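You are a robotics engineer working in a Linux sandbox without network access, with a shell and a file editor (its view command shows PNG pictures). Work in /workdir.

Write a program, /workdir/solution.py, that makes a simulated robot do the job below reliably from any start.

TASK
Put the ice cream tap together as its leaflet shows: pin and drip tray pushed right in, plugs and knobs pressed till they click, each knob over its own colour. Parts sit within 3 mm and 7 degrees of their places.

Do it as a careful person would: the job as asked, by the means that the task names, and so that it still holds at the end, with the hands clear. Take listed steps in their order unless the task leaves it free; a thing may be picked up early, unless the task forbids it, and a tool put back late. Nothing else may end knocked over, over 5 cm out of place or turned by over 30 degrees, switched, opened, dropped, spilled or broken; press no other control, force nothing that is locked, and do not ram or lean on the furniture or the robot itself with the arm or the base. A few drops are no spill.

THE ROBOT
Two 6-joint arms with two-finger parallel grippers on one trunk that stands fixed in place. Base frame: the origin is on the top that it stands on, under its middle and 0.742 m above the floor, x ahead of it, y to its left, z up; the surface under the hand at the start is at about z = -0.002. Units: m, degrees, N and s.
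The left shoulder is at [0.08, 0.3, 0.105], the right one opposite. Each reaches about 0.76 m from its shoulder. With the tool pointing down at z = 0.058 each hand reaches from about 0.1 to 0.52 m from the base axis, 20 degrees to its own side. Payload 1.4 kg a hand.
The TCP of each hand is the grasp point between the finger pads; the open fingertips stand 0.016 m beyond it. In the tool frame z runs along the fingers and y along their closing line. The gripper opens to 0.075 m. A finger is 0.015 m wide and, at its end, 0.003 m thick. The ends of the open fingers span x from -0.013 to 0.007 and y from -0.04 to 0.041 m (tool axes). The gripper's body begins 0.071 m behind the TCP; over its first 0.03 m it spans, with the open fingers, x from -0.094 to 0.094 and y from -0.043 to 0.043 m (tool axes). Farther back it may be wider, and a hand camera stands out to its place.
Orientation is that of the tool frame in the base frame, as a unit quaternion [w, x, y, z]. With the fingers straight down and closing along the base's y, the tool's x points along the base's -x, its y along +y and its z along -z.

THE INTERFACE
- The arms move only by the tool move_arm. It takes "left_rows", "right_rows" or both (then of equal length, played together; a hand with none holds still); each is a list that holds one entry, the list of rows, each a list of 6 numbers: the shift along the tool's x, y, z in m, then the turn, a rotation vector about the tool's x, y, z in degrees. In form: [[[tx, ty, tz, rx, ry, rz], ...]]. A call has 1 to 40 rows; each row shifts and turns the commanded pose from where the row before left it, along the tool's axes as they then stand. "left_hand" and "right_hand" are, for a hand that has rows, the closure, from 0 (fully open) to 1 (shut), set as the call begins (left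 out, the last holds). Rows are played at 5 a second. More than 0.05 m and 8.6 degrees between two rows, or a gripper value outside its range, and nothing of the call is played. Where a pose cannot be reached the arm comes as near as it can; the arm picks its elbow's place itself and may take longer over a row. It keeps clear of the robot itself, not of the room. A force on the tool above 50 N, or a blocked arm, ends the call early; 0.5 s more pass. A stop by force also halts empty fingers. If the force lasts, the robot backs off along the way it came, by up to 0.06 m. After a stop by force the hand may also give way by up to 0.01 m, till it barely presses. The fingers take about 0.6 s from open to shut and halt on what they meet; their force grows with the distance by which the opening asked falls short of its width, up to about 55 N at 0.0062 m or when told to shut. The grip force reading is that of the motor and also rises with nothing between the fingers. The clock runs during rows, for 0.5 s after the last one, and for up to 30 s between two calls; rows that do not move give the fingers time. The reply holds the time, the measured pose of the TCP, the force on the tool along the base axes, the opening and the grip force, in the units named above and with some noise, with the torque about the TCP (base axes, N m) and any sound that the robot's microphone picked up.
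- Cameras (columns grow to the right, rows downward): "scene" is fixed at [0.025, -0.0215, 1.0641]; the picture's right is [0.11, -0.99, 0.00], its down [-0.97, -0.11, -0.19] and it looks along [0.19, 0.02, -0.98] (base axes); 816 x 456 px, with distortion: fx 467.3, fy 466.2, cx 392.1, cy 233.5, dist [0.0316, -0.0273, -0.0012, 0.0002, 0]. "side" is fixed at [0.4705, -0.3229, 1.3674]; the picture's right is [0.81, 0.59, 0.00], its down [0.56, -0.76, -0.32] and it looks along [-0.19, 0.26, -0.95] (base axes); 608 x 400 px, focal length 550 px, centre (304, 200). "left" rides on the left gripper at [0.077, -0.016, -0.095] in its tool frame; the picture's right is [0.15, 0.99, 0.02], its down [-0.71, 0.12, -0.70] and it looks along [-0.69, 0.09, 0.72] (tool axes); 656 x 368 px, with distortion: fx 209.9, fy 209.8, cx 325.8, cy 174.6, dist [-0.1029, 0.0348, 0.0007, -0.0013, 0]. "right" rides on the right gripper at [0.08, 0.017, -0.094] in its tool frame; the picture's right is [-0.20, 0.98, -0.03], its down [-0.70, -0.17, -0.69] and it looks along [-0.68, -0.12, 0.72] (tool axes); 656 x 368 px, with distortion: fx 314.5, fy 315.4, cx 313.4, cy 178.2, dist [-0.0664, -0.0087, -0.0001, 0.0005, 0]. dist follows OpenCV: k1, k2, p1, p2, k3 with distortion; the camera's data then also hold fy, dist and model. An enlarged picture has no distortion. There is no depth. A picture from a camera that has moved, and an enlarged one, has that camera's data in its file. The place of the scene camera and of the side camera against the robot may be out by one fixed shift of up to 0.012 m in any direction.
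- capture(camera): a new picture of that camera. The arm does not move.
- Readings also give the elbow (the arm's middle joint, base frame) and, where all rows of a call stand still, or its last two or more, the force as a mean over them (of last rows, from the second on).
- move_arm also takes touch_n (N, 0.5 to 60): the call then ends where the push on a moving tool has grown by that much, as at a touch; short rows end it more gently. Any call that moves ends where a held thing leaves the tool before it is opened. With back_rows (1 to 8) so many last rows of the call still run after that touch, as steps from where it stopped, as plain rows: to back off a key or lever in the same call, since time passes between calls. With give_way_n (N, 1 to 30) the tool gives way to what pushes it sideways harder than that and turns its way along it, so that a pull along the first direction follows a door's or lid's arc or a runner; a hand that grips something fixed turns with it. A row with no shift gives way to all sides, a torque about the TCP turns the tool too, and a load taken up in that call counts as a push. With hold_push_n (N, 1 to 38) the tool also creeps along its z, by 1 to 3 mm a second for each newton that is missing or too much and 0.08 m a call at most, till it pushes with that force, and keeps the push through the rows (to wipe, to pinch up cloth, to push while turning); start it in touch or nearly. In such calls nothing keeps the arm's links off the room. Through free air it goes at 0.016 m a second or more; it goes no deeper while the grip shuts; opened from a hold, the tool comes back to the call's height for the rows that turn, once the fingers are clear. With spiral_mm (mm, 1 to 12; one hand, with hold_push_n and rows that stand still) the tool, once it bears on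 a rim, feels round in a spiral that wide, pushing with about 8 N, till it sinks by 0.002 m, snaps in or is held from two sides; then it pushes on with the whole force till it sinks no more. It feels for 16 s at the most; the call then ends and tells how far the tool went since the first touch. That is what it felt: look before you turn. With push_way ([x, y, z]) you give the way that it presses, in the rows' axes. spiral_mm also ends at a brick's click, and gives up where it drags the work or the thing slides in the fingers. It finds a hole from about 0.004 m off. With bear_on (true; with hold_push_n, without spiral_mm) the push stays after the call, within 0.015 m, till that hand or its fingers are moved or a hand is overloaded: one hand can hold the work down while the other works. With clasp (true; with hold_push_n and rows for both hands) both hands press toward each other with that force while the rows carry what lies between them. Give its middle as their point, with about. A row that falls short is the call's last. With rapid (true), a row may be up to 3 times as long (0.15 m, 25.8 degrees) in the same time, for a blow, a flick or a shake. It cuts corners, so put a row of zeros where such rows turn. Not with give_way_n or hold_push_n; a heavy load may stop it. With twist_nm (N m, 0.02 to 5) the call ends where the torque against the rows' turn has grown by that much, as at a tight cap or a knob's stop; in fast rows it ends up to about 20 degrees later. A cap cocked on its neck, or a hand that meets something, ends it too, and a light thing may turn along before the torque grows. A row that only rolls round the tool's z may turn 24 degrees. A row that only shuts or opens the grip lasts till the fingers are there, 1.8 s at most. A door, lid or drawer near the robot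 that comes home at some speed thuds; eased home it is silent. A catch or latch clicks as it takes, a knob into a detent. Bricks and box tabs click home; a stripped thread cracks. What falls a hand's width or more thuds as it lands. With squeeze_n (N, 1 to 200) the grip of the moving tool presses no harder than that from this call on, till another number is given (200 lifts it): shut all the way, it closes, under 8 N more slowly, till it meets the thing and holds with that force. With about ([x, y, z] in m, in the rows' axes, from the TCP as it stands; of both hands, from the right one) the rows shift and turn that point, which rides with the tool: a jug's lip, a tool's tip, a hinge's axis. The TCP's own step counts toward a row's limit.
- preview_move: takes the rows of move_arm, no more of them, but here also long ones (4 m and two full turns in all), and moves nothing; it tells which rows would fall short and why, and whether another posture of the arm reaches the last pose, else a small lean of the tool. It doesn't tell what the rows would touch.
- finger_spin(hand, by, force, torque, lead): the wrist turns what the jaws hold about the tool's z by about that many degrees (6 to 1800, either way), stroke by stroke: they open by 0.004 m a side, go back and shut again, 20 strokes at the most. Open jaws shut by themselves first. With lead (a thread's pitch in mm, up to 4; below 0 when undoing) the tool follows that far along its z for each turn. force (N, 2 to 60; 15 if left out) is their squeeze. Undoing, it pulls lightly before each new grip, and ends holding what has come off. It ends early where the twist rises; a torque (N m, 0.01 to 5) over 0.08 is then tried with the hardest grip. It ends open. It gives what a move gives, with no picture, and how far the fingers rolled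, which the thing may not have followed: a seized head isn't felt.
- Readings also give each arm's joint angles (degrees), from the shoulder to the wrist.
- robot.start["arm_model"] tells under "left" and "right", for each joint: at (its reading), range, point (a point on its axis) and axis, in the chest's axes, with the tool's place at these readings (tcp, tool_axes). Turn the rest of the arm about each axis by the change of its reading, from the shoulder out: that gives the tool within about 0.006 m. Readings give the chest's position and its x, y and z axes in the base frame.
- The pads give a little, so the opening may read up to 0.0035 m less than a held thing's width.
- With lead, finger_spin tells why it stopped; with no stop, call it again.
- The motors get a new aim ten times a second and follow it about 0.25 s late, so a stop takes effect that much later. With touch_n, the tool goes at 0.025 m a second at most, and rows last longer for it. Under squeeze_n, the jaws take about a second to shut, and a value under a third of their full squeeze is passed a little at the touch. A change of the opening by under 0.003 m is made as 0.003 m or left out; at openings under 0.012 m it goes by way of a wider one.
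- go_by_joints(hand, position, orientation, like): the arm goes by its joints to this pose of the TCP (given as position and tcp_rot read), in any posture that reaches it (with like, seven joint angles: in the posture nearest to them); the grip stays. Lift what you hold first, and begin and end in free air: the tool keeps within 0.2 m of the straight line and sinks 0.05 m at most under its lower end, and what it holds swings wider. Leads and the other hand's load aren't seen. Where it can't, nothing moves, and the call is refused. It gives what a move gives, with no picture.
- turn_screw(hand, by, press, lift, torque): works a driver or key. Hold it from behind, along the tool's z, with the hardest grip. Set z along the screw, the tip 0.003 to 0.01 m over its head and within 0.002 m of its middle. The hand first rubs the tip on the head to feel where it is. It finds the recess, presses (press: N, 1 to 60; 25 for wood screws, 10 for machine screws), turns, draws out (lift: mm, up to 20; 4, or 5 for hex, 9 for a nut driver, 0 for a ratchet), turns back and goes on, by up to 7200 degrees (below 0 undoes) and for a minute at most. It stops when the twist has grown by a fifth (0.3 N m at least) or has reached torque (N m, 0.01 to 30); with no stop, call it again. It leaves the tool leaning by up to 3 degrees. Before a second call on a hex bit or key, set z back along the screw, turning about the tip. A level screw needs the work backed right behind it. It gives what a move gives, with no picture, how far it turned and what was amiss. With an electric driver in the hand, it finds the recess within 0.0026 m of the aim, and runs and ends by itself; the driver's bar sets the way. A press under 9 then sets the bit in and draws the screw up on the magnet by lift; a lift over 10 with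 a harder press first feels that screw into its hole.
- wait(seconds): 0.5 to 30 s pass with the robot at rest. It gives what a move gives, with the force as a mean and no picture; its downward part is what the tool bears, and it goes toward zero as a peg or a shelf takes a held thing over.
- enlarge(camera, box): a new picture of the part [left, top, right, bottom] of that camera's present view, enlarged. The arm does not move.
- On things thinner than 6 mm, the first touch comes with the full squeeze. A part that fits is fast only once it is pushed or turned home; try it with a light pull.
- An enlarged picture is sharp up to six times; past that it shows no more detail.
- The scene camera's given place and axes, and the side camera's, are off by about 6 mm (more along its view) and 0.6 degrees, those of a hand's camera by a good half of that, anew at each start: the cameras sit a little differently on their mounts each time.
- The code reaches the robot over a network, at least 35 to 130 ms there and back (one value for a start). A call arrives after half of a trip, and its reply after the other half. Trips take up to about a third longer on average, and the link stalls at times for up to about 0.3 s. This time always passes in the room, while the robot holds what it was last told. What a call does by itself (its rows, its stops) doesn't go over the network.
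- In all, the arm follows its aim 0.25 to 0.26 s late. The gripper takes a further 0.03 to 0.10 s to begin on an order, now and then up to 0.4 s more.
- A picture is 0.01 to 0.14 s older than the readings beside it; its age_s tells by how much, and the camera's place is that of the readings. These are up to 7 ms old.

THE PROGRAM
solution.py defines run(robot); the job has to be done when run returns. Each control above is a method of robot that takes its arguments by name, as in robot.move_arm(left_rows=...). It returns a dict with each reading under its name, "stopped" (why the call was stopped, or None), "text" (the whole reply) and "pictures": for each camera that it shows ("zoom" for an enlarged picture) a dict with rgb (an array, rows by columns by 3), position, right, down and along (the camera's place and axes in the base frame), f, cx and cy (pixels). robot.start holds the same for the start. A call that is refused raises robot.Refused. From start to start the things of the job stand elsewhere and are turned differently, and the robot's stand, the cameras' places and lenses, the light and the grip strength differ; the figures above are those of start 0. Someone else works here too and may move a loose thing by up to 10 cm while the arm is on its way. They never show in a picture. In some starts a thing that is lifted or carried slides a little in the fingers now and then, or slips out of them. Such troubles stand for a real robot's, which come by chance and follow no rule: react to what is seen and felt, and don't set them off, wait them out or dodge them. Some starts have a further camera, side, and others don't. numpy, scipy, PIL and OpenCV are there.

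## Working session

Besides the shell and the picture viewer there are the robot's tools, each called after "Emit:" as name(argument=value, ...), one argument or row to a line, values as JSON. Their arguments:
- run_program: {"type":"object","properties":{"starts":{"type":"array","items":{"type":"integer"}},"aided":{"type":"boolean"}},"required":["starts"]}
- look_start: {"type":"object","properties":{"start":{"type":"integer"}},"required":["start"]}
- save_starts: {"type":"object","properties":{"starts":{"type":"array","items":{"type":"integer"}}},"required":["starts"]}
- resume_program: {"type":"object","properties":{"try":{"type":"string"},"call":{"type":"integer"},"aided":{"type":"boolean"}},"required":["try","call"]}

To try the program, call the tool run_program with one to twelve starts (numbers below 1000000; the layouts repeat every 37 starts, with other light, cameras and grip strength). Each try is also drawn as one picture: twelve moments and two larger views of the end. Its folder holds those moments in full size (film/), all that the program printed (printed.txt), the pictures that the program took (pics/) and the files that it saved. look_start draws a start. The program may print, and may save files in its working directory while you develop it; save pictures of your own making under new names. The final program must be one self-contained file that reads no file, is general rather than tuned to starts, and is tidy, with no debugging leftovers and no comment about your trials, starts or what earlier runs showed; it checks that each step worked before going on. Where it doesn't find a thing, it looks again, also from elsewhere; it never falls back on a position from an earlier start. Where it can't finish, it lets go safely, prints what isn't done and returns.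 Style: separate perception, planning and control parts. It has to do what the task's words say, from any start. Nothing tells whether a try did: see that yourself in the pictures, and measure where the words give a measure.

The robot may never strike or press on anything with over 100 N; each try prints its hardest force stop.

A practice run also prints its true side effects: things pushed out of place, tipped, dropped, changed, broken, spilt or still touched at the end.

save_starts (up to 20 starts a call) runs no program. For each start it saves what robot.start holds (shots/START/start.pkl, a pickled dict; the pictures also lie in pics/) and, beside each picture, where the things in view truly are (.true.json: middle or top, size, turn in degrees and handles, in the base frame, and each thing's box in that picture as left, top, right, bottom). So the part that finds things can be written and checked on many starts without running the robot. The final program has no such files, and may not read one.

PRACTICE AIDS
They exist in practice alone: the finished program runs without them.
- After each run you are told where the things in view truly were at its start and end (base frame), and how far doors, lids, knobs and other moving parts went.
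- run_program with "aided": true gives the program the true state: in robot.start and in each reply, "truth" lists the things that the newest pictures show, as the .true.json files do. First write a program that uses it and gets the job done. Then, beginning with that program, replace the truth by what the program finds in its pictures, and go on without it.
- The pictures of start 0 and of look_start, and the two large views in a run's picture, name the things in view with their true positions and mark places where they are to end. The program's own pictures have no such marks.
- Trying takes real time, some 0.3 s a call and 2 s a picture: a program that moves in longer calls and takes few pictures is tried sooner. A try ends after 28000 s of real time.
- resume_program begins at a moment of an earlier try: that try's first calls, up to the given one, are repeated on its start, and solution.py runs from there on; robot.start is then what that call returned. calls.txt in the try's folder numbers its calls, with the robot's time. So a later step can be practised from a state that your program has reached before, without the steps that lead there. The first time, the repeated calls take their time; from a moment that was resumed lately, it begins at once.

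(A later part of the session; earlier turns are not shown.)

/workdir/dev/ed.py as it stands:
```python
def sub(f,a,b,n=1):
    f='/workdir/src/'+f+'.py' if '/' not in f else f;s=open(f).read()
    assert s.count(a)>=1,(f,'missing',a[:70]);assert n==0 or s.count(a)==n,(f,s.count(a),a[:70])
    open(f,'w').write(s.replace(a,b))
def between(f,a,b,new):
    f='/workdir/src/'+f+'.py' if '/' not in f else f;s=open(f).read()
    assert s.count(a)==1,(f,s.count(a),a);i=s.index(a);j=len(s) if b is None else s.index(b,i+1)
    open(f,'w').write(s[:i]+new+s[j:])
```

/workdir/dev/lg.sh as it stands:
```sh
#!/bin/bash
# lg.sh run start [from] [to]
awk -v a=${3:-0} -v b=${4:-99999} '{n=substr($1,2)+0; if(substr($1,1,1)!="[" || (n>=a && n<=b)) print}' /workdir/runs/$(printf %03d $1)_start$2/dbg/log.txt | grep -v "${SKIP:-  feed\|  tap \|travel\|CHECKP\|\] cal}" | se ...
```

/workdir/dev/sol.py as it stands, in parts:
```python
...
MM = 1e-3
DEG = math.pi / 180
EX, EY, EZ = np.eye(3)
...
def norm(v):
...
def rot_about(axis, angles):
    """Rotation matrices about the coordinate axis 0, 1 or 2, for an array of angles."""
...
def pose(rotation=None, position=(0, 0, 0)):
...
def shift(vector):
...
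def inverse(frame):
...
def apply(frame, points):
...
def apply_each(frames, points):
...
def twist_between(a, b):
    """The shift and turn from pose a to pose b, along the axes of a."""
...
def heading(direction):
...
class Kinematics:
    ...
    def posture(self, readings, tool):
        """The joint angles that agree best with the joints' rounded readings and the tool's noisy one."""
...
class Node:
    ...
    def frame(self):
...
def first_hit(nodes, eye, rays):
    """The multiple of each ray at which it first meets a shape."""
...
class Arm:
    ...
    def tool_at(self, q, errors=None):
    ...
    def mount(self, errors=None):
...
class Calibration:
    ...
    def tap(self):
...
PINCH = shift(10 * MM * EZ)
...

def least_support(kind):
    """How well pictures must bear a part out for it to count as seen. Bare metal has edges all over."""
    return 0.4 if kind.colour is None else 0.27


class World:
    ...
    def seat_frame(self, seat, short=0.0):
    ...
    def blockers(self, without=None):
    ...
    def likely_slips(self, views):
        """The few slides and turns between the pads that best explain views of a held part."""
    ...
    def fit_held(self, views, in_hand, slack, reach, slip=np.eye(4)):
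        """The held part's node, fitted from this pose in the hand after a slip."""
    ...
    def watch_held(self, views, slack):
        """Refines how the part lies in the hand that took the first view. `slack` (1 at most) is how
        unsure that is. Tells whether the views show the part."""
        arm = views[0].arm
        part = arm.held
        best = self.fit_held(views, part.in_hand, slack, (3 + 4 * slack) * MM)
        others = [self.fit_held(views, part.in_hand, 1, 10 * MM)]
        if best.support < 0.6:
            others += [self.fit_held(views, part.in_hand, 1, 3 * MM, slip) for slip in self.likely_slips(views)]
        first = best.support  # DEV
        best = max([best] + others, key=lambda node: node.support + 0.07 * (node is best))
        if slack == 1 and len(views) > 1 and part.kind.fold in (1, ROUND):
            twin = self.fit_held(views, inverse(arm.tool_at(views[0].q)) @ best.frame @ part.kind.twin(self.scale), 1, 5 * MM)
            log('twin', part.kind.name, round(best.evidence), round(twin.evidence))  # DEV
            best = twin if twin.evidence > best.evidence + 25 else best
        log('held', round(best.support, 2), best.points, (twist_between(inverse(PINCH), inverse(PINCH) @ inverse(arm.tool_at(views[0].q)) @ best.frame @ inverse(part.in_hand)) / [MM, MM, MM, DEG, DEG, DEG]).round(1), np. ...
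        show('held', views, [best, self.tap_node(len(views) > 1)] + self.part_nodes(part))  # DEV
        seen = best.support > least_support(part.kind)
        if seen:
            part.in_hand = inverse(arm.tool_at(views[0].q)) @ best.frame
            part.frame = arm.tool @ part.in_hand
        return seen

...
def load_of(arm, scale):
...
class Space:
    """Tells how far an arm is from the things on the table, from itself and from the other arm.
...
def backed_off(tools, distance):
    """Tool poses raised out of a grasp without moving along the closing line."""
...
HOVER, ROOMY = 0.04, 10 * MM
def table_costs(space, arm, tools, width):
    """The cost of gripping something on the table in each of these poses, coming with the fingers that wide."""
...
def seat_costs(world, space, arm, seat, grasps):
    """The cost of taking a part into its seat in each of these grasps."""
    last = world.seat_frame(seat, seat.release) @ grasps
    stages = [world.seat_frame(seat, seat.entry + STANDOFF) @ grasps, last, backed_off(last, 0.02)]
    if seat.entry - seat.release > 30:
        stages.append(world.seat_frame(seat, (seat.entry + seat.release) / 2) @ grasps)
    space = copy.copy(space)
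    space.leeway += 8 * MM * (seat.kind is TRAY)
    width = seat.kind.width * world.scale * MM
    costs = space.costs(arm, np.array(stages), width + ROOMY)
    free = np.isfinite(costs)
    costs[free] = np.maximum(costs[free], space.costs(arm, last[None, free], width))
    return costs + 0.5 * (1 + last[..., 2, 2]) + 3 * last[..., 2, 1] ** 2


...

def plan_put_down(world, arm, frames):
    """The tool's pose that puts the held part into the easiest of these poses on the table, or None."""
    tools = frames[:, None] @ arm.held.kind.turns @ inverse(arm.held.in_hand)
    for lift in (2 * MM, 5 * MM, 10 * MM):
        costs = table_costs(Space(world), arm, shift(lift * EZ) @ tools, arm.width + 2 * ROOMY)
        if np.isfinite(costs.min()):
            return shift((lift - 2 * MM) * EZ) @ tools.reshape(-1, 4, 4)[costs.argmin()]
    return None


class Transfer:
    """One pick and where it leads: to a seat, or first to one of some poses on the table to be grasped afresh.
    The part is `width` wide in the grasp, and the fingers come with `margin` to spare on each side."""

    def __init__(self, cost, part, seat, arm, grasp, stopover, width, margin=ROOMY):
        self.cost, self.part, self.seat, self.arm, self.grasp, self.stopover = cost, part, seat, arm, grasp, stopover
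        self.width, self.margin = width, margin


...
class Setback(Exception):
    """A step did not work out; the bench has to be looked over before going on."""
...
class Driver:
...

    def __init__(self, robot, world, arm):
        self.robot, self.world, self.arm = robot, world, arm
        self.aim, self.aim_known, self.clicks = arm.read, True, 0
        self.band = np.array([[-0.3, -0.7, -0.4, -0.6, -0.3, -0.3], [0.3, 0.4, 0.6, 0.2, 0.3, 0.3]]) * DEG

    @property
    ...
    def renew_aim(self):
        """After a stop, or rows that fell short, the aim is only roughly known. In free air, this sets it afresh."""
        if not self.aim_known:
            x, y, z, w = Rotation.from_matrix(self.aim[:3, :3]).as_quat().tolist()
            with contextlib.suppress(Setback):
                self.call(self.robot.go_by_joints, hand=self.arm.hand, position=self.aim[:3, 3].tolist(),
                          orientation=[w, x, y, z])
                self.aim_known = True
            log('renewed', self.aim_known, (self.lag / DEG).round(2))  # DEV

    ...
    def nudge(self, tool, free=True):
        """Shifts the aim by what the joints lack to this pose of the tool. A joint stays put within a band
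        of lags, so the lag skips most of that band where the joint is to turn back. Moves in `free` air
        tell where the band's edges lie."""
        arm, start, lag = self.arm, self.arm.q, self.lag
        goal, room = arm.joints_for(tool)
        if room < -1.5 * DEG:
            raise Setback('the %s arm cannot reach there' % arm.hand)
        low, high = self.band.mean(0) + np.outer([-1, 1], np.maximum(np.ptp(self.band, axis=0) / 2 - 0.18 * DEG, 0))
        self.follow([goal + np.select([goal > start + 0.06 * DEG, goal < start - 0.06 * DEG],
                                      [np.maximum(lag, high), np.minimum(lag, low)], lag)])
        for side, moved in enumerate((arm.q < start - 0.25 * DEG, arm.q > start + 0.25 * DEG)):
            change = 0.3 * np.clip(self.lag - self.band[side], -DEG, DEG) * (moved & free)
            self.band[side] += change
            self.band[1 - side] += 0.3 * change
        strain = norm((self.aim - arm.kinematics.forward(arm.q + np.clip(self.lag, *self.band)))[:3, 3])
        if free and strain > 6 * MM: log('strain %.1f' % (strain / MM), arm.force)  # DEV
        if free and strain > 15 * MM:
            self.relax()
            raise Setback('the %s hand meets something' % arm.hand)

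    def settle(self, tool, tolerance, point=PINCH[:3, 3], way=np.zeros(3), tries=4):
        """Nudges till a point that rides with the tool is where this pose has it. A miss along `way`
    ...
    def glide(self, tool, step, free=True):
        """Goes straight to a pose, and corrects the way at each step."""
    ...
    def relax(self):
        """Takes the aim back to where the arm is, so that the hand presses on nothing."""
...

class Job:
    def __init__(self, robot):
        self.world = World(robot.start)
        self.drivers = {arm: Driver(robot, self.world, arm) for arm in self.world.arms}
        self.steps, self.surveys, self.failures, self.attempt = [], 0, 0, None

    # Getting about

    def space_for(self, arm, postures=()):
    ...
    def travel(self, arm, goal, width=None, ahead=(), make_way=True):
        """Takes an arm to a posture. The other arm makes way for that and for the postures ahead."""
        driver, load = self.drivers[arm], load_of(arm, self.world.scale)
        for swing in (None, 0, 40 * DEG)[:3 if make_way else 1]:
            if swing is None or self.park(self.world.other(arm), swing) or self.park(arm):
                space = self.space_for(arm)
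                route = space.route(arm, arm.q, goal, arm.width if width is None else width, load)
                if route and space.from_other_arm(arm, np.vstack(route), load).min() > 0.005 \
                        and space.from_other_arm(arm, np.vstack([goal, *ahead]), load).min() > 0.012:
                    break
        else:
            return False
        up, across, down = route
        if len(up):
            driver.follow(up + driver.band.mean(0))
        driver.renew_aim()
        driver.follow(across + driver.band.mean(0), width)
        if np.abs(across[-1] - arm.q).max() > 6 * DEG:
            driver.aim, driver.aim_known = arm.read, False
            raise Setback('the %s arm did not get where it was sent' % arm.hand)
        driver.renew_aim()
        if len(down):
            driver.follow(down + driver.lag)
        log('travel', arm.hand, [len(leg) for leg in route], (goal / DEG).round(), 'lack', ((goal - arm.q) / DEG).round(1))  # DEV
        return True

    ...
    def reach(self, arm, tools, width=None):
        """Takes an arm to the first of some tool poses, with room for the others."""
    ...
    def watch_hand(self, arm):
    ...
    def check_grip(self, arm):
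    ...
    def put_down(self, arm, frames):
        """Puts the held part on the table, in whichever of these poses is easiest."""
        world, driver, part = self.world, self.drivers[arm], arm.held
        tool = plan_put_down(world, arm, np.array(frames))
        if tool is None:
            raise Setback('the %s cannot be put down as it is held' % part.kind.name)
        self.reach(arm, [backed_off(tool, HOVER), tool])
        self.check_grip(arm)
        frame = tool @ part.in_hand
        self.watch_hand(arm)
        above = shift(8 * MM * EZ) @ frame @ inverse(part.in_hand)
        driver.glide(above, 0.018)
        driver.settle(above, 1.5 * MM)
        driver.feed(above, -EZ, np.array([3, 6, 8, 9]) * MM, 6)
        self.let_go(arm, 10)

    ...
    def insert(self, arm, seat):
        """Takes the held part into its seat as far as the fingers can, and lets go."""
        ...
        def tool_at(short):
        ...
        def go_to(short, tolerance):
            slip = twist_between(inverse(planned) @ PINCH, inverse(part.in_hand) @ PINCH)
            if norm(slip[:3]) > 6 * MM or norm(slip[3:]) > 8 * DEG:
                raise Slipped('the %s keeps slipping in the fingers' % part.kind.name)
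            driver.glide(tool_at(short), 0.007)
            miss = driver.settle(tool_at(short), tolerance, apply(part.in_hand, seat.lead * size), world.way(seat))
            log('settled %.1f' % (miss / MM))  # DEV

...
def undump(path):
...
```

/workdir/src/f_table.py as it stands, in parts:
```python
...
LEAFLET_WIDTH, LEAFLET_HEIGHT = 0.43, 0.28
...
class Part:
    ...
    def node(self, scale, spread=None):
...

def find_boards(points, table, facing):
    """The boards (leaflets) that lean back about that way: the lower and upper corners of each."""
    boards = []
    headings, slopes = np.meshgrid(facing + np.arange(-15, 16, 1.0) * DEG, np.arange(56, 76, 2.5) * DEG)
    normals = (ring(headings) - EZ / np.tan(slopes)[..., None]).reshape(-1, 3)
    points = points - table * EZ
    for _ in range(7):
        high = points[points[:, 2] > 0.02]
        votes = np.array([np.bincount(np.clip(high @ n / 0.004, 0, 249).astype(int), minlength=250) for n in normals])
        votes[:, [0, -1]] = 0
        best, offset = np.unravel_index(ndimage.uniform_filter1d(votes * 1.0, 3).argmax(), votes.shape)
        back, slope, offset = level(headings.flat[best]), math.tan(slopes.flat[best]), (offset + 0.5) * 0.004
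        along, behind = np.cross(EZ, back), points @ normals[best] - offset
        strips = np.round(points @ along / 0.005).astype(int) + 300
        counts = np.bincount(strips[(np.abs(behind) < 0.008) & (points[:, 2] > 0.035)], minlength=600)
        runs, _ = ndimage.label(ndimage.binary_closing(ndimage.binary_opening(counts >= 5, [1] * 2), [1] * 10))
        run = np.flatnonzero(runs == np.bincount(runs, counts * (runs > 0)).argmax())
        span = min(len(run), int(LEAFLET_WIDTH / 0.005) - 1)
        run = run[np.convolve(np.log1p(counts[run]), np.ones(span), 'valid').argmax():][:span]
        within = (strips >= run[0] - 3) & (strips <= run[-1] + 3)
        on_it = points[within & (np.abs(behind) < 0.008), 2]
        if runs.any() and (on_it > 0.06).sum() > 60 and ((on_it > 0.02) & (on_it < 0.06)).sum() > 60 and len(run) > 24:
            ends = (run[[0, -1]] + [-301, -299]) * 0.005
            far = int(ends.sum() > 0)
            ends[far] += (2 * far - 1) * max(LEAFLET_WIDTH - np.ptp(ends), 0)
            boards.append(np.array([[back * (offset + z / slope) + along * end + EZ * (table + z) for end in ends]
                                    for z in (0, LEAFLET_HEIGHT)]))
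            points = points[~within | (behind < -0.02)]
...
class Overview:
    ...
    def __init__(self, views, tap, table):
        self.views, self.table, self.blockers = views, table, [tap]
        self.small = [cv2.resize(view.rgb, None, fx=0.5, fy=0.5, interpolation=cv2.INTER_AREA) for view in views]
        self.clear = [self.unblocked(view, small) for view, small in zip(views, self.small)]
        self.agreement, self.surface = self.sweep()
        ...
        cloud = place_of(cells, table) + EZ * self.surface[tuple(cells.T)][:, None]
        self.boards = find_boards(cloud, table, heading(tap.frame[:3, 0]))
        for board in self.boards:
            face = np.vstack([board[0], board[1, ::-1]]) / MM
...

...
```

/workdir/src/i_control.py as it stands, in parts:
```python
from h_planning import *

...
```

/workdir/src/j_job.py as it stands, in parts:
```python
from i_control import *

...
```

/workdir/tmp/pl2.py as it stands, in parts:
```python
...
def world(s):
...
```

```bash
cd /workdir && grep -a "^108[4-9] \|^109[0-3] " runs/021_start13/dbg/calls.txt | sed 's/| right_position.*right_elbow[^|]*//; s/| chest.*1.0\]\]//; s/left_//g' | cut -c1-420; sed -n 1085,1088p runs/021_start13/calls.txt | cut -c1-900; cat src/e_calibration.py | sed -n 1,80p
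```

```text
1084 move_arm t: 1953.3 | position: [0.2272, 0.1486, 0.0418] | tcp_rot: [-0.079, 0.903, 0.164, 0.389] | force: [1.1, 1.0, 0.2] | torque: [0.02, 0.05, 0.0] | width: 0.0236 | finger_force: 56.5 | joint angles: [82.8, 5.2, 0.0, 141.8, 48.0, 134.9, -70.4] | elbow: [0.066, 0.256, 0.368] | left joints allow a turn about the tool's z of: [40.0, -210.0] 
1085 move_arm t: 1955.3 | position: [0.2264, 0.143, 0.0487] | tcp_rot: [-0.094, 0.864, 0.141, 0.474] | force: [-5.5, 4.1, 15.9] | torque: [-0.74, 1.71, -0.58] | width: 0.0236 | finger_force: 56.9 | joint angles: [86.8, 14.0, 0.0, 140.1, 51.2, 143.9, -61.7] | elbow: [0.0651, 0.2159, 0.361] | left joints allow a turn about the tool's z of: [0.0, -200.0] 
1086 move_arm t: 1956.6 | position: [0.2283, 0.1436, 0.0525] | tcp_rot: [-0.091, 0.878, 0.148, 0.446] | force: [-2.3, -3.3, -2.1] | torque: [0.0, -0.01, 0.04] | width: 0.0236 | finger_force: 57.0 | joint angles: [85.2, 10.0, 0.0, 140.0, 51.3, 141.1, -65.4] | elbow: [0.0651, 0.234, 0.3652] | left joints allow a turn about the tool's z of: [50.0, -200.0] 
1087 move_arm t: 1957.8 | position: [0.2304, 0.1466, 0.0551] | tcp_rot: [-0.092, 0.89, 0.155, 0.418] | force: [0.0, 2.3, -2.6] | torque: [-0.06, -0.05, -0.02] | width: 0.0236 | finger_force: 56.6 | joint angles: [83.3, 6.5, 0.0, 139.8, 51.9, 138.2, -68.8] | elbow: [0.0659, 0.2509, 0.3669] | left joints allow a turn about the tool's z of: [40.0, -200.0] 
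1088 move_arm t: 1960.0 | position: [0.2414, 0.1509, 0.1465] | tcp_rot: [-0.093, 0.903, 0.161, 0.388] | force: [-1.2, -0.5, -1.2] | torque: [-0.07, -0.04, 0.04] | width: 0.0236 | finger_force: 57.2 | joint angles: [78.7, -7.7, 0.0, 126.8, 73.8, 135.6, -75.7] | elbow: [0.057, 0.3149, 0.3669] | left joints allow a turn about the tool's z of: [40.0, -210.0] 
1089 move_arm t: 1966.2 | position: [0.1297, 0.0767, 0.1032] | tcp_rot: [0.228, 0.152, 0.96, -0.051] | force: [0.5, -0.9, 0.1] | torque: [0.05, 0.0, -0.01] | width: 0.0236 | finger_force: 56.9 | joint angles: [79.9, -17.7, 0.0, 124.6, 58.2, 112.7, 58.9] | elbow: [0.049, 0.3591, 0.3571] | left joints allow a turn about the tool's z of: [190.0, -50.0] 
1090 move_arm t: 1967.9 | position: [0.1172, 0.0778, 0.0599] | tcp_rot: [0.254, 0.164, 0.952, -0.049] | force: [-0.3, -0.7, 1.1] | torque: [0.03, 0.03, 0.01] | width: 0.0236 | finger_force: 56.7 | joint angles: [85.8, -16.8, 0.0, 134.3, 48.8, 117.0, 63.0] | elbow: [0.0561, 0.356, 0.3579] | left joints allow a turn about the tool's z of: [80.0, -50.0] 
1091 enlarge 3.23 times; it has an f, cx and cy of its own
1092 move_arm t: 1969.3 | position: [0.1339, 0.0831, 0.0455] | tcp_rot: [0.258, 0.153, 0.953, -0.03] | force: [-0.5, 0.0, 2.0] | torque: [0.02, 0.04, -0.01] | width: 0.0236 | finger_force: 57.3 | joint angles: [81.8, -15.2, 0.0, 136.5, 45.4, 117.2, 60.3] | elbow: [0.0529, 0.349, 0.3601] | left joints allow a turn about the tool's z of: [110.0, -50.0] 
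1093 move_arm t: 1970.7 | position: [0.1102, 0.074, 0.033] | tcp_rot: [0.221, 0.169, 0.959, -0.05] | force: [-0.5, 0.2, 1.9] | torque: [0.06, -0.02, -0.02] | width: 0.0236 | finger_force: 56.7 | joint angles: [84.6, -13.3, 0.0, 137.5, 42.8, 112.8, 62.0] | elbow: [0.0558, 0.3412, 0.3622] | left joints allow a turn about the tool's z of: [70.0, -40.0] 
1085 1955.3 s move_arm
1086 1956.6 s move_arm
1087 1957.8 s move_arm
1088 1960.0 s move_arm
from c_models import *
from d_fit import *

# ======================================================================================
# Perception: where the hands and their cameras truly are, learnt from pictures of the tap
# ======================================================================================


def camera_pose(picture):
    u, _, v = np.linalg.svd(np.array([picture['right'], picture['down'], picture['along']], float).T)
    return pose(u @ v, picture['position'])


class Arm:
    """What an arm reads, and how its true pose differs from that."""

    # The errors: joint offsets, joint play that fades as the arm moves on, sag under the arm's own
    # weight, the twist of the arm's foot, and the twist of the camera on its bracket.
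    OFFSET, PLAY, SAG, FOOT, BRACKET = (slice(k, k + 6) for k in range(0, 30, 6))
    SPREAD = np.concatenate([np.array([1.5, 1.5, 1.5, 3, 3, 4]) * DEG, np.array([1, 1, 1, 2, 2, 2]) * 0.08 * DEG,
                             np.array([0.01, 0.2, 0.2, 0.6, 0.6, 0.6]) * DEG,
                             [3 * MM] * 3, [0.7 * DEG] * 3, [4 * MM] * 3, [0.4 * DEG] * 3])
    LINK_WEIGHTS = np.array([0, 10, 9, 4.5, 4, 7])

    def __init__(self, hand, start):
        self.hand, self.lens = hand, start['pictures'][hand]
        self.mirror = np.ones(6) if hand == 'left' else np.array([-1.0, 1, 1, 1, -1, -1])
        self.kinematics = Kinematics(start['arm_model'][hand], np.array(start['chest position']))
        self.errors, self.white, self.held = np.zeros(len(self.SPREAD)), np.ones(3), None
        self.note(start)
        self.bracket = inverse(self.read) @ camera_pose(self.lens)

    def note(self, reply):
        w, x, y, z = reply[self.hand + '_tcp_rot']
        tool = pose(Rotation.from_quat([x, y, z, w]).as_matrix(), reply[self.hand + '_position'])
        self.q = self.kinematics.posture(reply[self.hand + '_joint angles'], tool)
        self.read = self.kinematics.forward(self.q)
        assert norm((tool - self.read)[:3, 3]) < 0.002, (tool, self.read)  # DEV
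        self.width = reply[self.hand + '_width']
        self.force = np.array(reply[self.hand + '_force'])

    def bend(self, q, errors):
        """True joint angles less the read ones."""
        tool, points, axes = self.kinematics.chain(q)
        centres = (points + np.concatenate([points[..., 1:, :], tool[..., None, :3, 3]], -2)) / 2
        moments = np.flip(np.cumsum(np.flip(centres * self.LINK_WEIGHTS[:, None], -2), -2), -2)
        levers = moments - points * np.cumsum(self.LINK_WEIGHTS[::-1])[::-1, None]
        torques = levers[..., 0] * axes[..., 1] - levers[..., 1] * axes[..., 0]
        return errors[self.OFFSET] + errors[self.PLAY] + errors[self.SAG] * torques

    def foot(self, errors):
        return shift(self.kinematics.base) @ small_motion(errors[self.FOOT]) @ shift(-self.kinematics.base)

    def tool_at(self, q, errors=None):
        errors = self.errors if errors is None else errors
        return self.foot(errors) @ self.kinematics.forward(q + self.bend(q, errors))

    def mount(self, errors=None):
        return self.bracket @ small_motion((self.errors if errors is None else errors)[self.BRACKET])

    def joints_for(self, tools, rounds=2):
        """The joint readings at which the tool truly has these poses, and the room left to a limit."""
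        tools = inverse(self.foot(self.errors)) @ tools
        q, room = self.kinematics.solve(tools, self.bend(np.array([0, 0.3, 0, 1, 0, 0]), self.errors))
        for _ in range(rounds):
            q, room = self.kinematics.solve(tools, self.bend(q, self.errors))
        return q, room

    @property
    def tool(self):
        return self.tool_at(self.q)


class Calibration:
    """One estimate, with its covariance, of the tap's place, turn and size and of both arms' errors."""

    NOISE = np.diag([0.15 * MM] * 3 + [0.04 * DEG] * 3) ** 2

    def __init__(self, arms):
        count = len(Arm.SPREAD)
```

```bash
cd /workdir && cat > dev/t_held2.py <<'E'
import sys,glob
sys.path.insert(0,'/workdir/dev')
from sol import *
import sol
cv2.setNumThreads(1)
for p in sorted(glob.glob('runs/02[01]_start*/dbg/*_watch_held.pkl'))[int(sys.argv[1])::2]:
    w,a,k=undump(p)
    views,slack=a; arm=views[0].arm; part=arm.held
    best=w.fit_held(views,part.in_hand,slack,(3+4*slack)*MM)
    if best.support>0.6: continue
    others=[w.fit_held(views,part.in_hand,1,10*MM)]+[w.fit_held(views,part.in_hand,1,3*MM,s) for s in w.likely_slips(views)]
    def d(n):
        t=twist_between(inverse(PINCH), inverse(PINCH) @ inverse(arm.tool_at(views[0].q)) @ n.frame @ inverse(part.in_hand)); return norm(t[:3])/MM,norm(t[3:])/DEG
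    far=[n for n in others if d(n)[0]>4 or d(n)[1]>7]; near=max([best]+[n for n in others if n not in far],key=lambda n:n.evidence)
    f=max(far,key=lambda n:n.evidence) if far else None
    print(p[5:-15].ljust(22),part.kind.name[:5],len(views),'first %.2f %d %.0f near %.2f %.0f'%(best.support,best.points,best.evidence,near.support,near.evidence),f and 'far %.2f %d %.0f (%.0f mm %.0f deg)'%(f.support,f.points,f.evidence,*d(f)),'WIN'*bool(f and f.evidence>near.evidence-3),'OLD'*bool(f and max(n.support for n in far)>best.support+0.07 and max(n.support for n in far)>=max(n.support for n in others)),flush=True)
E
(timeout 570 python3 dev/t_held2.py 0 > tmp/l0.txt & timeout 570 python3 dev/t_held2.py 1 > tmp/l1.txt; wait); cat tmp/l0.txt tmp/l1.txt | wc -l; tail -qn1 tmp/l0.txt tmp/l1.txt | cut -c1-30; sort tmp/l0.txt tmp/l1.txt | grep "WIN\|OLD"
```

```text
444
021_start8/dbg/0297    valve 2
021_start8/dbg/0316    valve 1
020_start2/dbg/0227    plug 1 first 0.31 48 0 near 0.42 11 far 0.51 50 20 (3 mm 15 deg) WIN OLD
020_start2/dbg/0233    plug 2 first 0.43 84 24 near 0.43 24 far 0.45 81 28 (4 mm 14 deg) WIN 
020_start2/dbg/0259    plug 2 first 0.48 85 33 near 0.48 33 far 0.44 83 33 (1 mm 7 deg) WIN 
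020_start2/dbg/0267    plug 2 first 0.45 75 31 near 0.49 43 far 0.51 79 40 (1 mm 7 deg) WIN 
020_start2/dbg/0481    lever 1 first 0.21 132 -38 near 0.26 -18 far 0.69 121 117 (17 mm 6 deg) WIN OLD
020_start2/dbg/0488    lever 2 first 0.26 169 -52 near 0.28 -33 far 0.50 169 126 (18 mm 13 deg) WIN OLD
020_start2/dbg/0497    lever 2 first 0.27 164 -36 near 0.30 -32 far 0.64 191 201 (18 mm 29 deg) WIN OLD
020_start2/dbg/0505    lever 2 first 0.25 151 -64 near 0.25 -64 far 0.62 203 150 (22 mm 80 deg) WIN OLD
020_start2/dbg/0513    lever 1 first 0.28 108 -13 near 0.34 2 far 0.69 83 62 (22 mm 85 deg) WIN OLD
020_start3/dbg/0226    plug 1 first 0.45 49 14 near 0.46 16 far 0.68 48 36 (4 mm 16 deg) WIN OLD
020_start3/dbg/0324    plug 1 first 0.50 45 18 near 0.58 25 far 0.66 46 35 (3 mm 14 deg) WIN OLD
020_start3/dbg/0330    plug 2 first 0.48 75 42 near 0.49 44 far 0.52 82 43 (0 mm 8 deg) WIN 
020_start3/dbg/0727    cocoa 1 first 0.50 61 59 near 0.50 59 far 0.62 75 37 (4 mm 15 deg)  OLD
020_start3/dbg/0731    cocoa 1 first 0.43 43 38 near 0.44 39 far 0.68 53 54 (3 mm 14 deg) WIN OLD
020_start5/dbg/0255    plug 2 first 0.51 14 15 near 0.52 16 far 0.40 13 16 (4 mm 9 deg) WIN 
020_start7/dbg/0360    valve 1 first 0.55 73 24 near 0.61 37 far 0.59 78 44 (4 mm 10 deg) WIN 
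020_start7/dbg/0364    valve 1 first 0.47 73 14 near 0.45 16 far 0.52 119 37 (18 mm 15 deg) WIN 
020_start7/dbg/0393    valve 2 first 0.43 137 1 near 0.43 3 far 0.38 116 6 (24 mm 0 deg) WIN 
020_start7/dbg/0399    valve 2 first 0.39 137 -20 near 0.39 -19 far 0.39 110 16 (23 mm 0 deg) WIN 
020_start7/dbg/0418    valve 2 first 0.25 51 -24 near 0.25 -22 far 0.44 25 15 (20 mm 1 deg) WIN OLD
020_start7/dbg/0534    plug 1 first 0.53 102 30 near 0.54 34 far 0.55 102 35 (11 mm 55 deg) WIN 
020_start7/dbg/0538    plug 1 first 0.55 103 36 near 0.55 36 far 0.55 101 36 (14 mm 70 deg) WIN 
020_start9/dbg/0121    valve 1 first 0.46 109 70 near 0.46 70 far 0.61 106 123 (5 mm 1 deg) WIN OLD
020_start9/dbg/0228    plug 1 first 0.55 104 32 near 0.61 39 far 0.57 112 36 (1 mm 8 deg) WIN 
020_start9/dbg/0295    plug 1 first 0.49 138 22 near 0.50 23 far 0.52 122 26 (6 mm 30 deg) WIN 
020_start9/dbg/0299    plug 1 first 0.51 137 28 near 0.51 28 far 0.50 136 25 (10 mm 45 deg) WIN 
020_start9/dbg/0608    lever 2 first 0.23 132 -29 near 0.39 28 far 0.62 136 124 (2 mm 13 deg) WIN OLD
020_start9/dbg/1101    drip  2 first 0.58 127 133 near 0.59 135 far 0.59 130 141 (6 mm 0 deg) WIN 
021_start0/dbg/0125    valve 2 first 0.27 153 -28 near 0.27 -28 far 0.40 165 63 (28 mm 3 deg) WIN OLD
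021_start0/dbg/0296    plug 1 first 0.36 51 4 near 0.56 22 far 0.62 51 29 (2 mm 13 deg) WIN OLD
021_start0/dbg/0869    drip  2 first 0.51 113 88 near 0.62 138 far 0.64 99 130 (22 mm 0 deg)  OLD
021_start0/dbg/0876    drip  2 first 0.51 130 100 near 0.51 100 far 0.57 140 139 (23 mm 0 deg) WIN 
021_start0/dbg/0883    drip  2 first 0.45 129 65 near 0.46 74 far 0.57 138 142 (24 mm 1 deg) WIN OLD
021_start11/dbg/0173   valve 1 first 0.43 121 -4 near 0.54 19 far 0.57 87 32 (5 mm 52 deg) WIN OLD
021_start11/dbg/0187   valve 1 first 0.05 113 -50 near 0.05 -50 far 0.32 134 -14 (3 mm 41 deg) WIN OLD
021_start12/dbg/0183   valve 1 first 0.27 53 -20 near 0.35 -9 far 0.45 88 15 (10 mm 65 deg) WIN OLD
021_start13/dbg/0302   plug 2 first 0.38 14 5 near 0.41 6 far 0.36 20 7 (2 mm 67 deg) WIN 
021_start13/dbg/0306   plug 2 first 0.00 2 -2 near 0.00 -2 far 0.00 0 0 (31 mm 60 deg) WIN 
021_start13/dbg/0392   plug 2 first 0.41 7 4 near 0.41 4 far 0.47 12 8 (24 mm 49 deg) WIN OLD
021_start13/dbg/0398   plug 1 first 0.27 80 -6 near 0.27 -4 far 0.65 73 44 (5 mm 35 deg) WIN OLD
021_start13/dbg/0472   plug 1 first 0.41 43 10 near 0.43 14 far 0.58 41 25 (4 mm 17 deg) WIN OLD
021_start13/dbg/0478   plug 2 first 0.31 72 -6 near 0.33 -2 far 0.57 68 52 (5 mm 16 deg) WIN OLD
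021_start13/dbg/1078   berry 1 first 0.53 55 59 near 0.55 62 far 0.61 69 38 (4 mm 28 deg)  OLD
021_start13/dbg/1083   berry 1 first 0.54 69 25 near 0.54 25 far 0.63 55 83 (4 mm 28 deg) WIN OLD
021_start13/dbg/1305   vanil 1 first 0.59 52 51 near 0.67 75 far 0.77 64 62 (1 mm 8 deg)  OLD
021_start13/dbg/1447   drip  1 first 0.18 71 -38 near 0.71 103 far 0.74 59 101 (11 mm 0 deg) WIN OLD
021_start13/dbg/1453   drip  2 first 0.52 152 122 near 0.52 122 far 0.71 154 244 (12 mm 1 deg) WIN OLD
021_start19/dbg/0260   plug 2 first 0.35 16 2 near 0.31 5 far 0.22 13 5 (5 mm 11 deg) WIN 
021_start2/dbg/0172    valve 1 first 0.53 124 19 near 0.56 25 far 0.57 94 32 (6 mm 51 deg) WIN 
021_start4/dbg/0180    valve 1 first 0.43 118 -4 near 0.48 4 far 0.45 101 14 (5 mm 32 deg) WIN 
021_start4/dbg/0185    valve 1 first 0.50 155 32 near 0.52 34 far 0.55 136 41 (15 mm 1 deg) WIN 
021_start4/dbg/0198    valve 1 first 0.54 155 40 near 0.54 41 far 0.61 120 57 (28 mm 10 deg) WIN 
021_start6/dbg/0419    plug 1 first 0.45 41 12 near 0.60 30 far 0.65 45 32 (4 mm 10 deg) WIN OLD
021_start6/dbg/0759    cocoa 1 first 0.41 64 44 near 0.43 47 far 0.52 63 16 (7 mm 27 deg)  OLD
021_start8/dbg/0071    valve 1 first 0.51 87 91 near 0.57 115 far 0.61 65 84 (34 mm 55 deg)  OLD
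021_start8/dbg/0077    valve 2 first 0.34 150 -20 near 0.34 -20 far 0.59 167 193 (35 mm 55 deg) WIN OLD
021_start8/dbg/0316    valve 1 first 0.46 119 4 near 0.53 19 far 0.50 94 22 (5 mm 51 deg) WIN 
```

```bash
cd /workdir && python3 - <<'E'
import sys; sys.path.insert(0,'/workdir/dev')
from ed import *
sub('f_table','''        span = min(len(run), int(LEAFLET_WIDTH / 0.005) - 1)
        run = run[np.convolve(np.log1p(counts[run]), np.ones(span), 'valid').argmax():][:span]
''','''        run = np.sort(run[np.argsort(np.abs((run - 300) * 0.005 - tap[:3, 3] @ along))[:int(LEAFLET_WIDTH / 0.005)]])
''')
sub('f_table','''def find_boards(points, table, facing):
    """The boards (leaflets) that lean back about that way: the lower and upper corners of each."""''','''def find_boards(points, table, tap):
    """The boards (leaflets) that lean back and face about as the tap does: the lower and upper corners of each."""''')
sub('f_table','np.meshgrid(facing + np.arange(-15','np.meshgrid(heading(tap[:3, 0]) + np.arange(-15')
sub('f_table','find_boards(cloud, table, heading(tap.frame[:3, 0]))','find_boards(cloud, table, tap.frame)')

sub('g_world','''def least_support(kind):''','''def slip_between(before, after):
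    """By how much a part has slid and turned at the pads between two of its poses in a hand."""
    slip = twist_between(inverse(before) @ PINCH, inverse(after) @ PINCH)
    return np.array([norm(slip[:3]), norm(slip[3:])])


def least_support(kind):''')
between('g_world','''        arm = views[0].arm
        part = arm.held
        best = self.fit_held''','''        if slack == 1 and len(views)''','''        arm = views[0].arm
        part, back = arm.held, inverse(arm.tool_at(views[0].q))
        fits = [self.fit_held(views, part.in_hand, slack, (3 + 4 * slack) * MM), self.fit_held(views, part.in_hand, 1, 10 * MM)]
        if fits[0].points < 12:
            return True
        if fits[0].support < 0.6:
            fits += [self.fit_held(views, part.in_hand, 1, 3 * MM, slip) for slip in self.likely_slips(views)]
        best = max(fits, key=lambda node: node.evidence + 4 * (node is fits[0])
                   - 0.4 * (slip_between(part.in_hand, back @ node.frame) / [MM, DEG]).sum())
''')
sub('g_world','twin = self.fit_held(views, inverse(arm.tool_at(views[0].q)) @ best.frame','twin = self.fit_held(views, back @ best.frame')
sub('g_world','part.in_hand = inverse(arm.tool_at(views[0].q)) @ best.frame','part.in_hand = back @ best.frame')
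sub('g_world','np.round([first] + [n.support for n in others], 2))','np.round([n.evidence for n in fits]))')
sub('g_world','unsure that is. Tells whether the views show the part."""','unsure that is. Tells whether the views show the part, unless it is hidden in them."""')

sub('h_planning','''    return costs + 0.5 * (1 + last[..., 2, 2]) + 3 * last[..., 2, 1] ** 2
''','''    mouth = world.seat_frame(seat, seat.entry + 4)
    middle = apply(mouth, (seat.lead + np.clip(seat.kind.middle - seat.lead, -12, 12)) * world.scale * MM)
    costs[free] += 1.5 * (first_hit(world.blockers(arm.held), middle, (mouth @ grasps[free] @ arm.mount())[:, :3, 3] - middle) < 1)
    return costs + 0.5 * (1 + last[..., 2, 2]) + 3 * last[..., 2, 1] ** 2
''')
sub('h_planning','''    """The cost of taking a part into its seat in each of these grasps."""''','''    """The cost of taking a part into its seat in each of these grasps. The hand's camera should see it go in."""''')
between('h_planning','def plan_put_down','class Transfer','''def plan_put_down(world, arm, frames):
    """The tool's pose that puts the held part into the easiest of these poses on the table, or None.
    Where the hand cannot, the part is let go a little higher or askew."""
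    part, space = arm.held, Space(world)
    upright = (frames[:, None] @ part.kind.turns @ inverse(part.in_hand)).reshape(-1, 4, 4) @ PINCH
    for tilt, lift in itertools.product((0, 15, -15, 30, -30, 50, -50, 90, -90), (0, 4 * MM, 8 * MM)):
        tools = upright @ pose(rot_about(1, tilt * DEG)) @ inverse(PINCH)
        if tilt:
            tools[:, 2, 3] += world.table - apply_each(tools, load_of(arm, world.scale))[..., 2].min(1)
        costs = table_costs(space, arm, shift((lift + 2 * MM) * EZ) @ tools, arm.width + 2 * ROOMY)
        if np.isfinite(costs.min()):
            return shift(lift * EZ) @ tools[costs.argmin()]
    return None


''')

sub('e_calibration','''        self.q = self.kinematics.posture(reply[self.hand + '_joint angles'], tool)
''','''        self.angles = list(reply[self.hand + '_joint angles'])
        self.q = self.kinematics.posture(self.angles, tool)
''')
sub('i_control','''
    def __init__(self, robot, world, arm):''','''    BAND = np.array([[-0.3, -0.7, -0.4, -0.6, -0.3, -0.3], [0.3, 0.4, 0.6, 0.2, 0.3, 0.3]]) * DEG

    def __init__(self, robot, world, arm):''')
sub('i_control','''        self.aim, self.aim_known, self.clicks = arm.read, True, 0
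        self.band = np.array([[-0.3, -0.7, -0.4, -0.6, -0.3, -0.3], [0.3, 0.4, 0.6, 0.2, 0.3, 0.3]]) * DEG
''','''        self.aim, self.aim_known, self.clicks, self.band = arm.read, True, 0, self.BAND.copy()
''')
sub('i_control','''                          orientation=[w, x, y, z])
                self.aim_known = True
''','''                          orientation=[w, x, y, z], like=self.arm.angles)
                self.aim_known, self.band = True, self.BAND.copy()
''')
sub('i_control','''            self.relax()
            raise Setback('the %s hand meets something' % arm.hand)''','''            self.relax()
            self.aim_known = False
            raise Setback('the %s hand meets something' % arm.hand)''')
sub('j_job','''        if np.abs(across[-1] - arm.q).max() > 6 * DEG:
            driver.aim, driver.aim_known = arm.read, False
            raise Setback('the %s arm did not get where it was sent' % arm.hand)
''','''        lack = np.abs(across[-1] - arm.q).max()
        driver.aim_known &= lack < 2.2 * DEG
        if lack > 6 * DEG:
            driver.aim = arm.read
            raise Setback('the %s arm did not get where it was sent' % arm.hand)
''')
between('j_job','''        tool = plan_put_down(world, arm, np.array(frames))''','''        driver.settle(above, 1.5 * MM)''','''        for _ in range(3):
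            planned, tool = part.in_hand, plan_put_down(world, arm, np.array(frames))
            if tool is None:
                raise Setback('the %s cannot be put down as it is held' % part.kind.name)
            self.reach(arm, [backed_off(tool, HOVER), tool])
            self.check_grip(arm)
            self.watch_hand(arm)
            if not has_slipped(planned, part.in_hand):
                tool = tool @ planned @ inverse(part.in_hand)
                break
        above = shift(8 * MM * EZ) @ tool
        driver.glide(above, 0.012)
''')
sub('j_job','''            slip = twist_between(inverse(planned) @ PINCH, inverse(part.in_hand) @ PINCH)
            if norm(slip[:3]) > 6 * MM or norm(slip[3:]) > 8 * DEG:
''','''            if has_slipped(planned, part.in_hand):
''')
sub('j_job','''class Job:''','''def has_slipped(planned, in_hand):
    return (slip_between(planned, in_hand) > [6 * MM, 8 * DEG]).any()


class Job:''')
E
python3 build.py lib; SKIP='  tap \|travel' dev/lg.sh 21 19 286 294;  SKIP='  tap \|travel' dev/lg.sh 21 19 1085 1166 | cut -c1-140 | grep -v "  feed" | tail -32; SKIP='  tap \|travel' dev/lg.sh 21 0 855 900 | cut -c1-140 | grep -v "  feed"
```

```text
2945 lines
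[286 463s] seated 0.67 45 [0.042 0.432 0.642]
[286 463s] CHECKPOINT real 681 cpu 73 pics 70
[286 463s] transfer plug [40. 55. 92.3] right 10.2 lean 120 (1, ([0.008, 0.118, 0.006]), 0.022087400498595724, 0.01)
[290 475s] recognise plug 0.61 0.1 [0.485 -0.118 0.008] (0.61, ([0.3, -3. , -1.4, 0.3, 0.1, -0. ]))
[293 478s] feed 12.0 reached 7.6 push 1.3 behind 17.9 [-1. 2. 0.5 -0.6 -0.4 0.3]
[294 480s] feed 24.0 reached 23.4 push 2.0 behind 18.2 [0.7 -0.6 -0.4 0.1 0.1 0. ]
[294 480s] SETBACK the fingers meet something over the plug
[1107 1687s] feed 12.8 reached 13.1 push 3.7 behind 3.0 [-1.1 -0. -0.5 -0.2 -0.1 0.5]
[1108 1688s] feed 12.8 reached 12.7 push 3.5 behind 2.5 [-1.2 -0. -0.5 0. -0.3 0.3]
[1111 1689s] held 0.57 190 [0.1 0.1 0.2 -0.1 0.1 0. ] [0.57 0.59 0.59 0.46 0.36 0.38 0.24]
[1111 1689s] offset [41.364 3.465 0.513]
[1118 1696s] seated 0.73 215 [41.412 2.592 1.292]
[1118 1696s] CHECKPOINT real 1994 cpu 216 pics 250
[1124 1708s] seated 0.47 174 [34.784 3.217 0.808]
[1129 1713s] feed 3.0 reached 2.6 push 0.7 behind 0.5 [0.8 0.4 0.8 -0.2 0.1 0. ]
[1130 1714s] feed 6.0 reached 6.4 push 0.5 behind 0.0 [-0.3 0.2 -0.3 0.1 -0.1 0.2]
[1131 1715s] feed 9.0 reached 9.1 push 0.4 behind -0.0 [0.7 0.1 0.7 0.1 0.1 -0.1]
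[1132 1716s] feed 12.0 reached 10.9 push 0.4 behind 1.1 [1.1 0.2 1.1 0.2 0.2 -0.1]
[1133 1717s] feed 15.0 reached 15.5 push -0.4 behind 1.1 [-1.5 -1.4 -1.5 0.3 -0.4 -0.1]
[1134 1718s] feed 18.0 reached 18.2 push -1.5 behind 0.9 [0.1 0.1 0.1 -0.3 -0.1 0.3]
[1135 1719s] feed 21.0 reached 20.3 push 0.3 behind 1.6 [0.1 0.3 0.1 -0.1 0.1 -0.2]
[1136 1720s] feed 24.0 reached 24.2 push 0.7 behind 1.5 [-0.3 0.3 -0.3 -0.1 0.1 -0.1]
[1137 1721s] feed 27.0 reached 26.7 push -0.6 behind 1.8 [0.2 0.3 0.2 0.2 0. 0. ]
[1138 1722s] feed 30.0 reached 30.1 push 1.1 behind 1.7 [0.3 0.6 0.3 -0.1 0.1 0.1]
[1139 1723s] feed 33.0 reached 33.7 push 1.5 behind 1.0 [0.1 0.7 0.1 -0.1 -0. -0.1]
[1140 1724s] feed 36.0 reached 36.2 push 0.1 behind 1.2 [-0.8 0.3 -0.8 -0. -0.1 -0.2]
[1141 1724s] feed 39.0 reached 39.1 push 0.1 behind 1.3 [0.1 1. 0.1 -0.1 -0.1 -0.2]
[1142 1726s] feed 42.0 reached 40.1 push 5.2 behind 3.6 [1.1 1.1 1.1 0.1 0.5 0.2]
[1143 1727s] press 6.0 [-1.8 -1.3 -0.3] [40.7 7.9 0.2] [-0.3 0.1 -0. ]
[1148 1731s] seated 0.66 161 [-3.709 4.222 0.098]
[1152 1735s] feed 3.0 reached -0.0 push 2.1 behind 3.2 [0.9 0.9 0.9 -0.1 0.7 0.1]
[1153 1736s] feed 6.0 reached 0.5 push 5.6 behind 7.1 [1.2 -0.3 1.2 0.1 1. 0. ]
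[1154 1738s] press 4.5 [0.5 -0.7 2.6] [0.7 -0.7 -0.5] [0. 0.7 0. ]
[1155 1739s] press 9.0 [-4. -2.6 -0.1] [2. 0.2 0.4] [-0.3 0. 0. ]
[1160 1743s] seated 0.65 163 [-2.886 4.477 0.328]
[1163 1746s] strain 8.0 [-12.2 1.7 7.1]
[1164 1747s] strain 14.9 [-13.3 2.6 8.7]
[1165 1748s] strain 22.3 [-11.8 0.1 14.4]
[1166 1749s] SETBACK the right hand meets something
[860 1335s] held 0.55 118 [-0.3 -0.2 -0.7 -0.3 -1.1 -0.2] [0.55 0.55 0.52 0.54 0.3 0.31 0.36]
[860 1335s] offset [66.345 9.691 1.597]
[863 1340s] settled 1.1
[865 1342s] settled 0.4
[867 1345s] settled 0.7
[869 1345s] held 0.64 99 [22.1 0.2 -1.8 0.1 0.3 -0.1] [0.51 0.58 0.62 0.59 0.64 0.42 0.3 ]
[869 1345s] offset [54.293 23.168 0.319]
[876 1359s] held 0.51 130 [0.1 -0.7 0.6 -0.1 -0.8 -0. ] [0.51 0.51 0.52 0.57 0.56 0.21 0.24]
[876 1359s] offset [62.331 6.835 0.762]
[877 1362s] settled 1.4
[878 1364s] settled 1.6
[881 1367s] settled 0.6
[883 1367s] held 0.57 138 [-24.1 0.6 -0.7 -0. 1.3 -0.1] [0.44 0.46 0.57 0.55 0.25 0.27 0.27]
[883 1367s] offset [54.697 25.499 1.295]
[890 1379s] held 0.59 154 [0.3 0. 0.3 0.3 -0.2 0. ] [0.59 0.6 0.58 0.42 0.29 0.23 0.25]
[890 1379s] offset [64.875 8.944 0.828]
[892 1384s] settled 1.2
[893 1385s] settled 0.6
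[897 1389s] settled 0.2
[899 1389s] held 0.63 140 [-0. -0. -0.1 0.1 -0. -0.1] [0.63 0.64]
[899 1389s] offset [54.061 1.952 0.219]
[900 1391s] feed 2.0 reached 1.7 push 2.9 behind 1.9 [0.6 -0. -0. -0. -0. 0.1]
```

```bash
cd /workdir && python3 dev/m.py 400 1500 runs/021_start19/dbg/{1124,1148}_seated.jpg; for s in 0 1 6 10 13 19; do grep "seated" runs/021_start$s/dbg/log.txt | tail -2 | paste -s; done; for s in 3 5 9; do grep "seated" runs/020_start$s/dbg/log.txt | tail -2 | paste -s; done; ls runs/021_start19; grep -n -i "tray" runs/021_start19/*.txt runs/021_start19/*.json 2>/dev/null | cut -c1-300 | head
```

```text
[941 1456s] seated 0.62 173 [40.058  2.022  0.642]	[968 1485s] seated 0.75 110 [-0.868  1.461  0.358]
[1244 2168s] seated 0.61 183 [38.664  1.26   0.715]	[1272 2197s] seated 0.67 104 [-1.026  2.206  0.393]
[1067 1731s] seated 0.71 165 [34.489  2.666  0.42 ]	[1094 1759s] seated 0.83 102 [-0.915  2.538  1.287]
[938 1404s] seated 0.57 178 [40.53   2.611  0.744]	[964 1429s] seated 0.81 105 [-0.948  1.918  1.489]
[1498 2711s] seated 0.62 181 [42.336  1.701  0.793]	[1527 2741s] seated 0.76 105 [-0.953  0.317  0.144]
[1160 1743s] seated 0.65 163 [-2.886  4.477  0.328]	[1221 1868s] seated 0.62 184 [-2.019  0.433  0.775]
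[1092 1584s] seated 0.56 180 [35.09   3.285  3.722]	[1119 1610s] seated 0.86 104 [-0.74   2.912  2.424]
[1181 1774s] seated 0.51 167 [40.259  0.905  0.278]	[1208 1800s] seated 0.54 156 [-1.852  2.139  0.418]
[1116 1651s] seated 0.38 171 [40.742  3.146  2.32 ]	[1142 1677s] seated 0.64 159 [-4.542  2.157  1.344]
calls.txt
dbg
film
film.png
pics
printed.txt
solution.py
```

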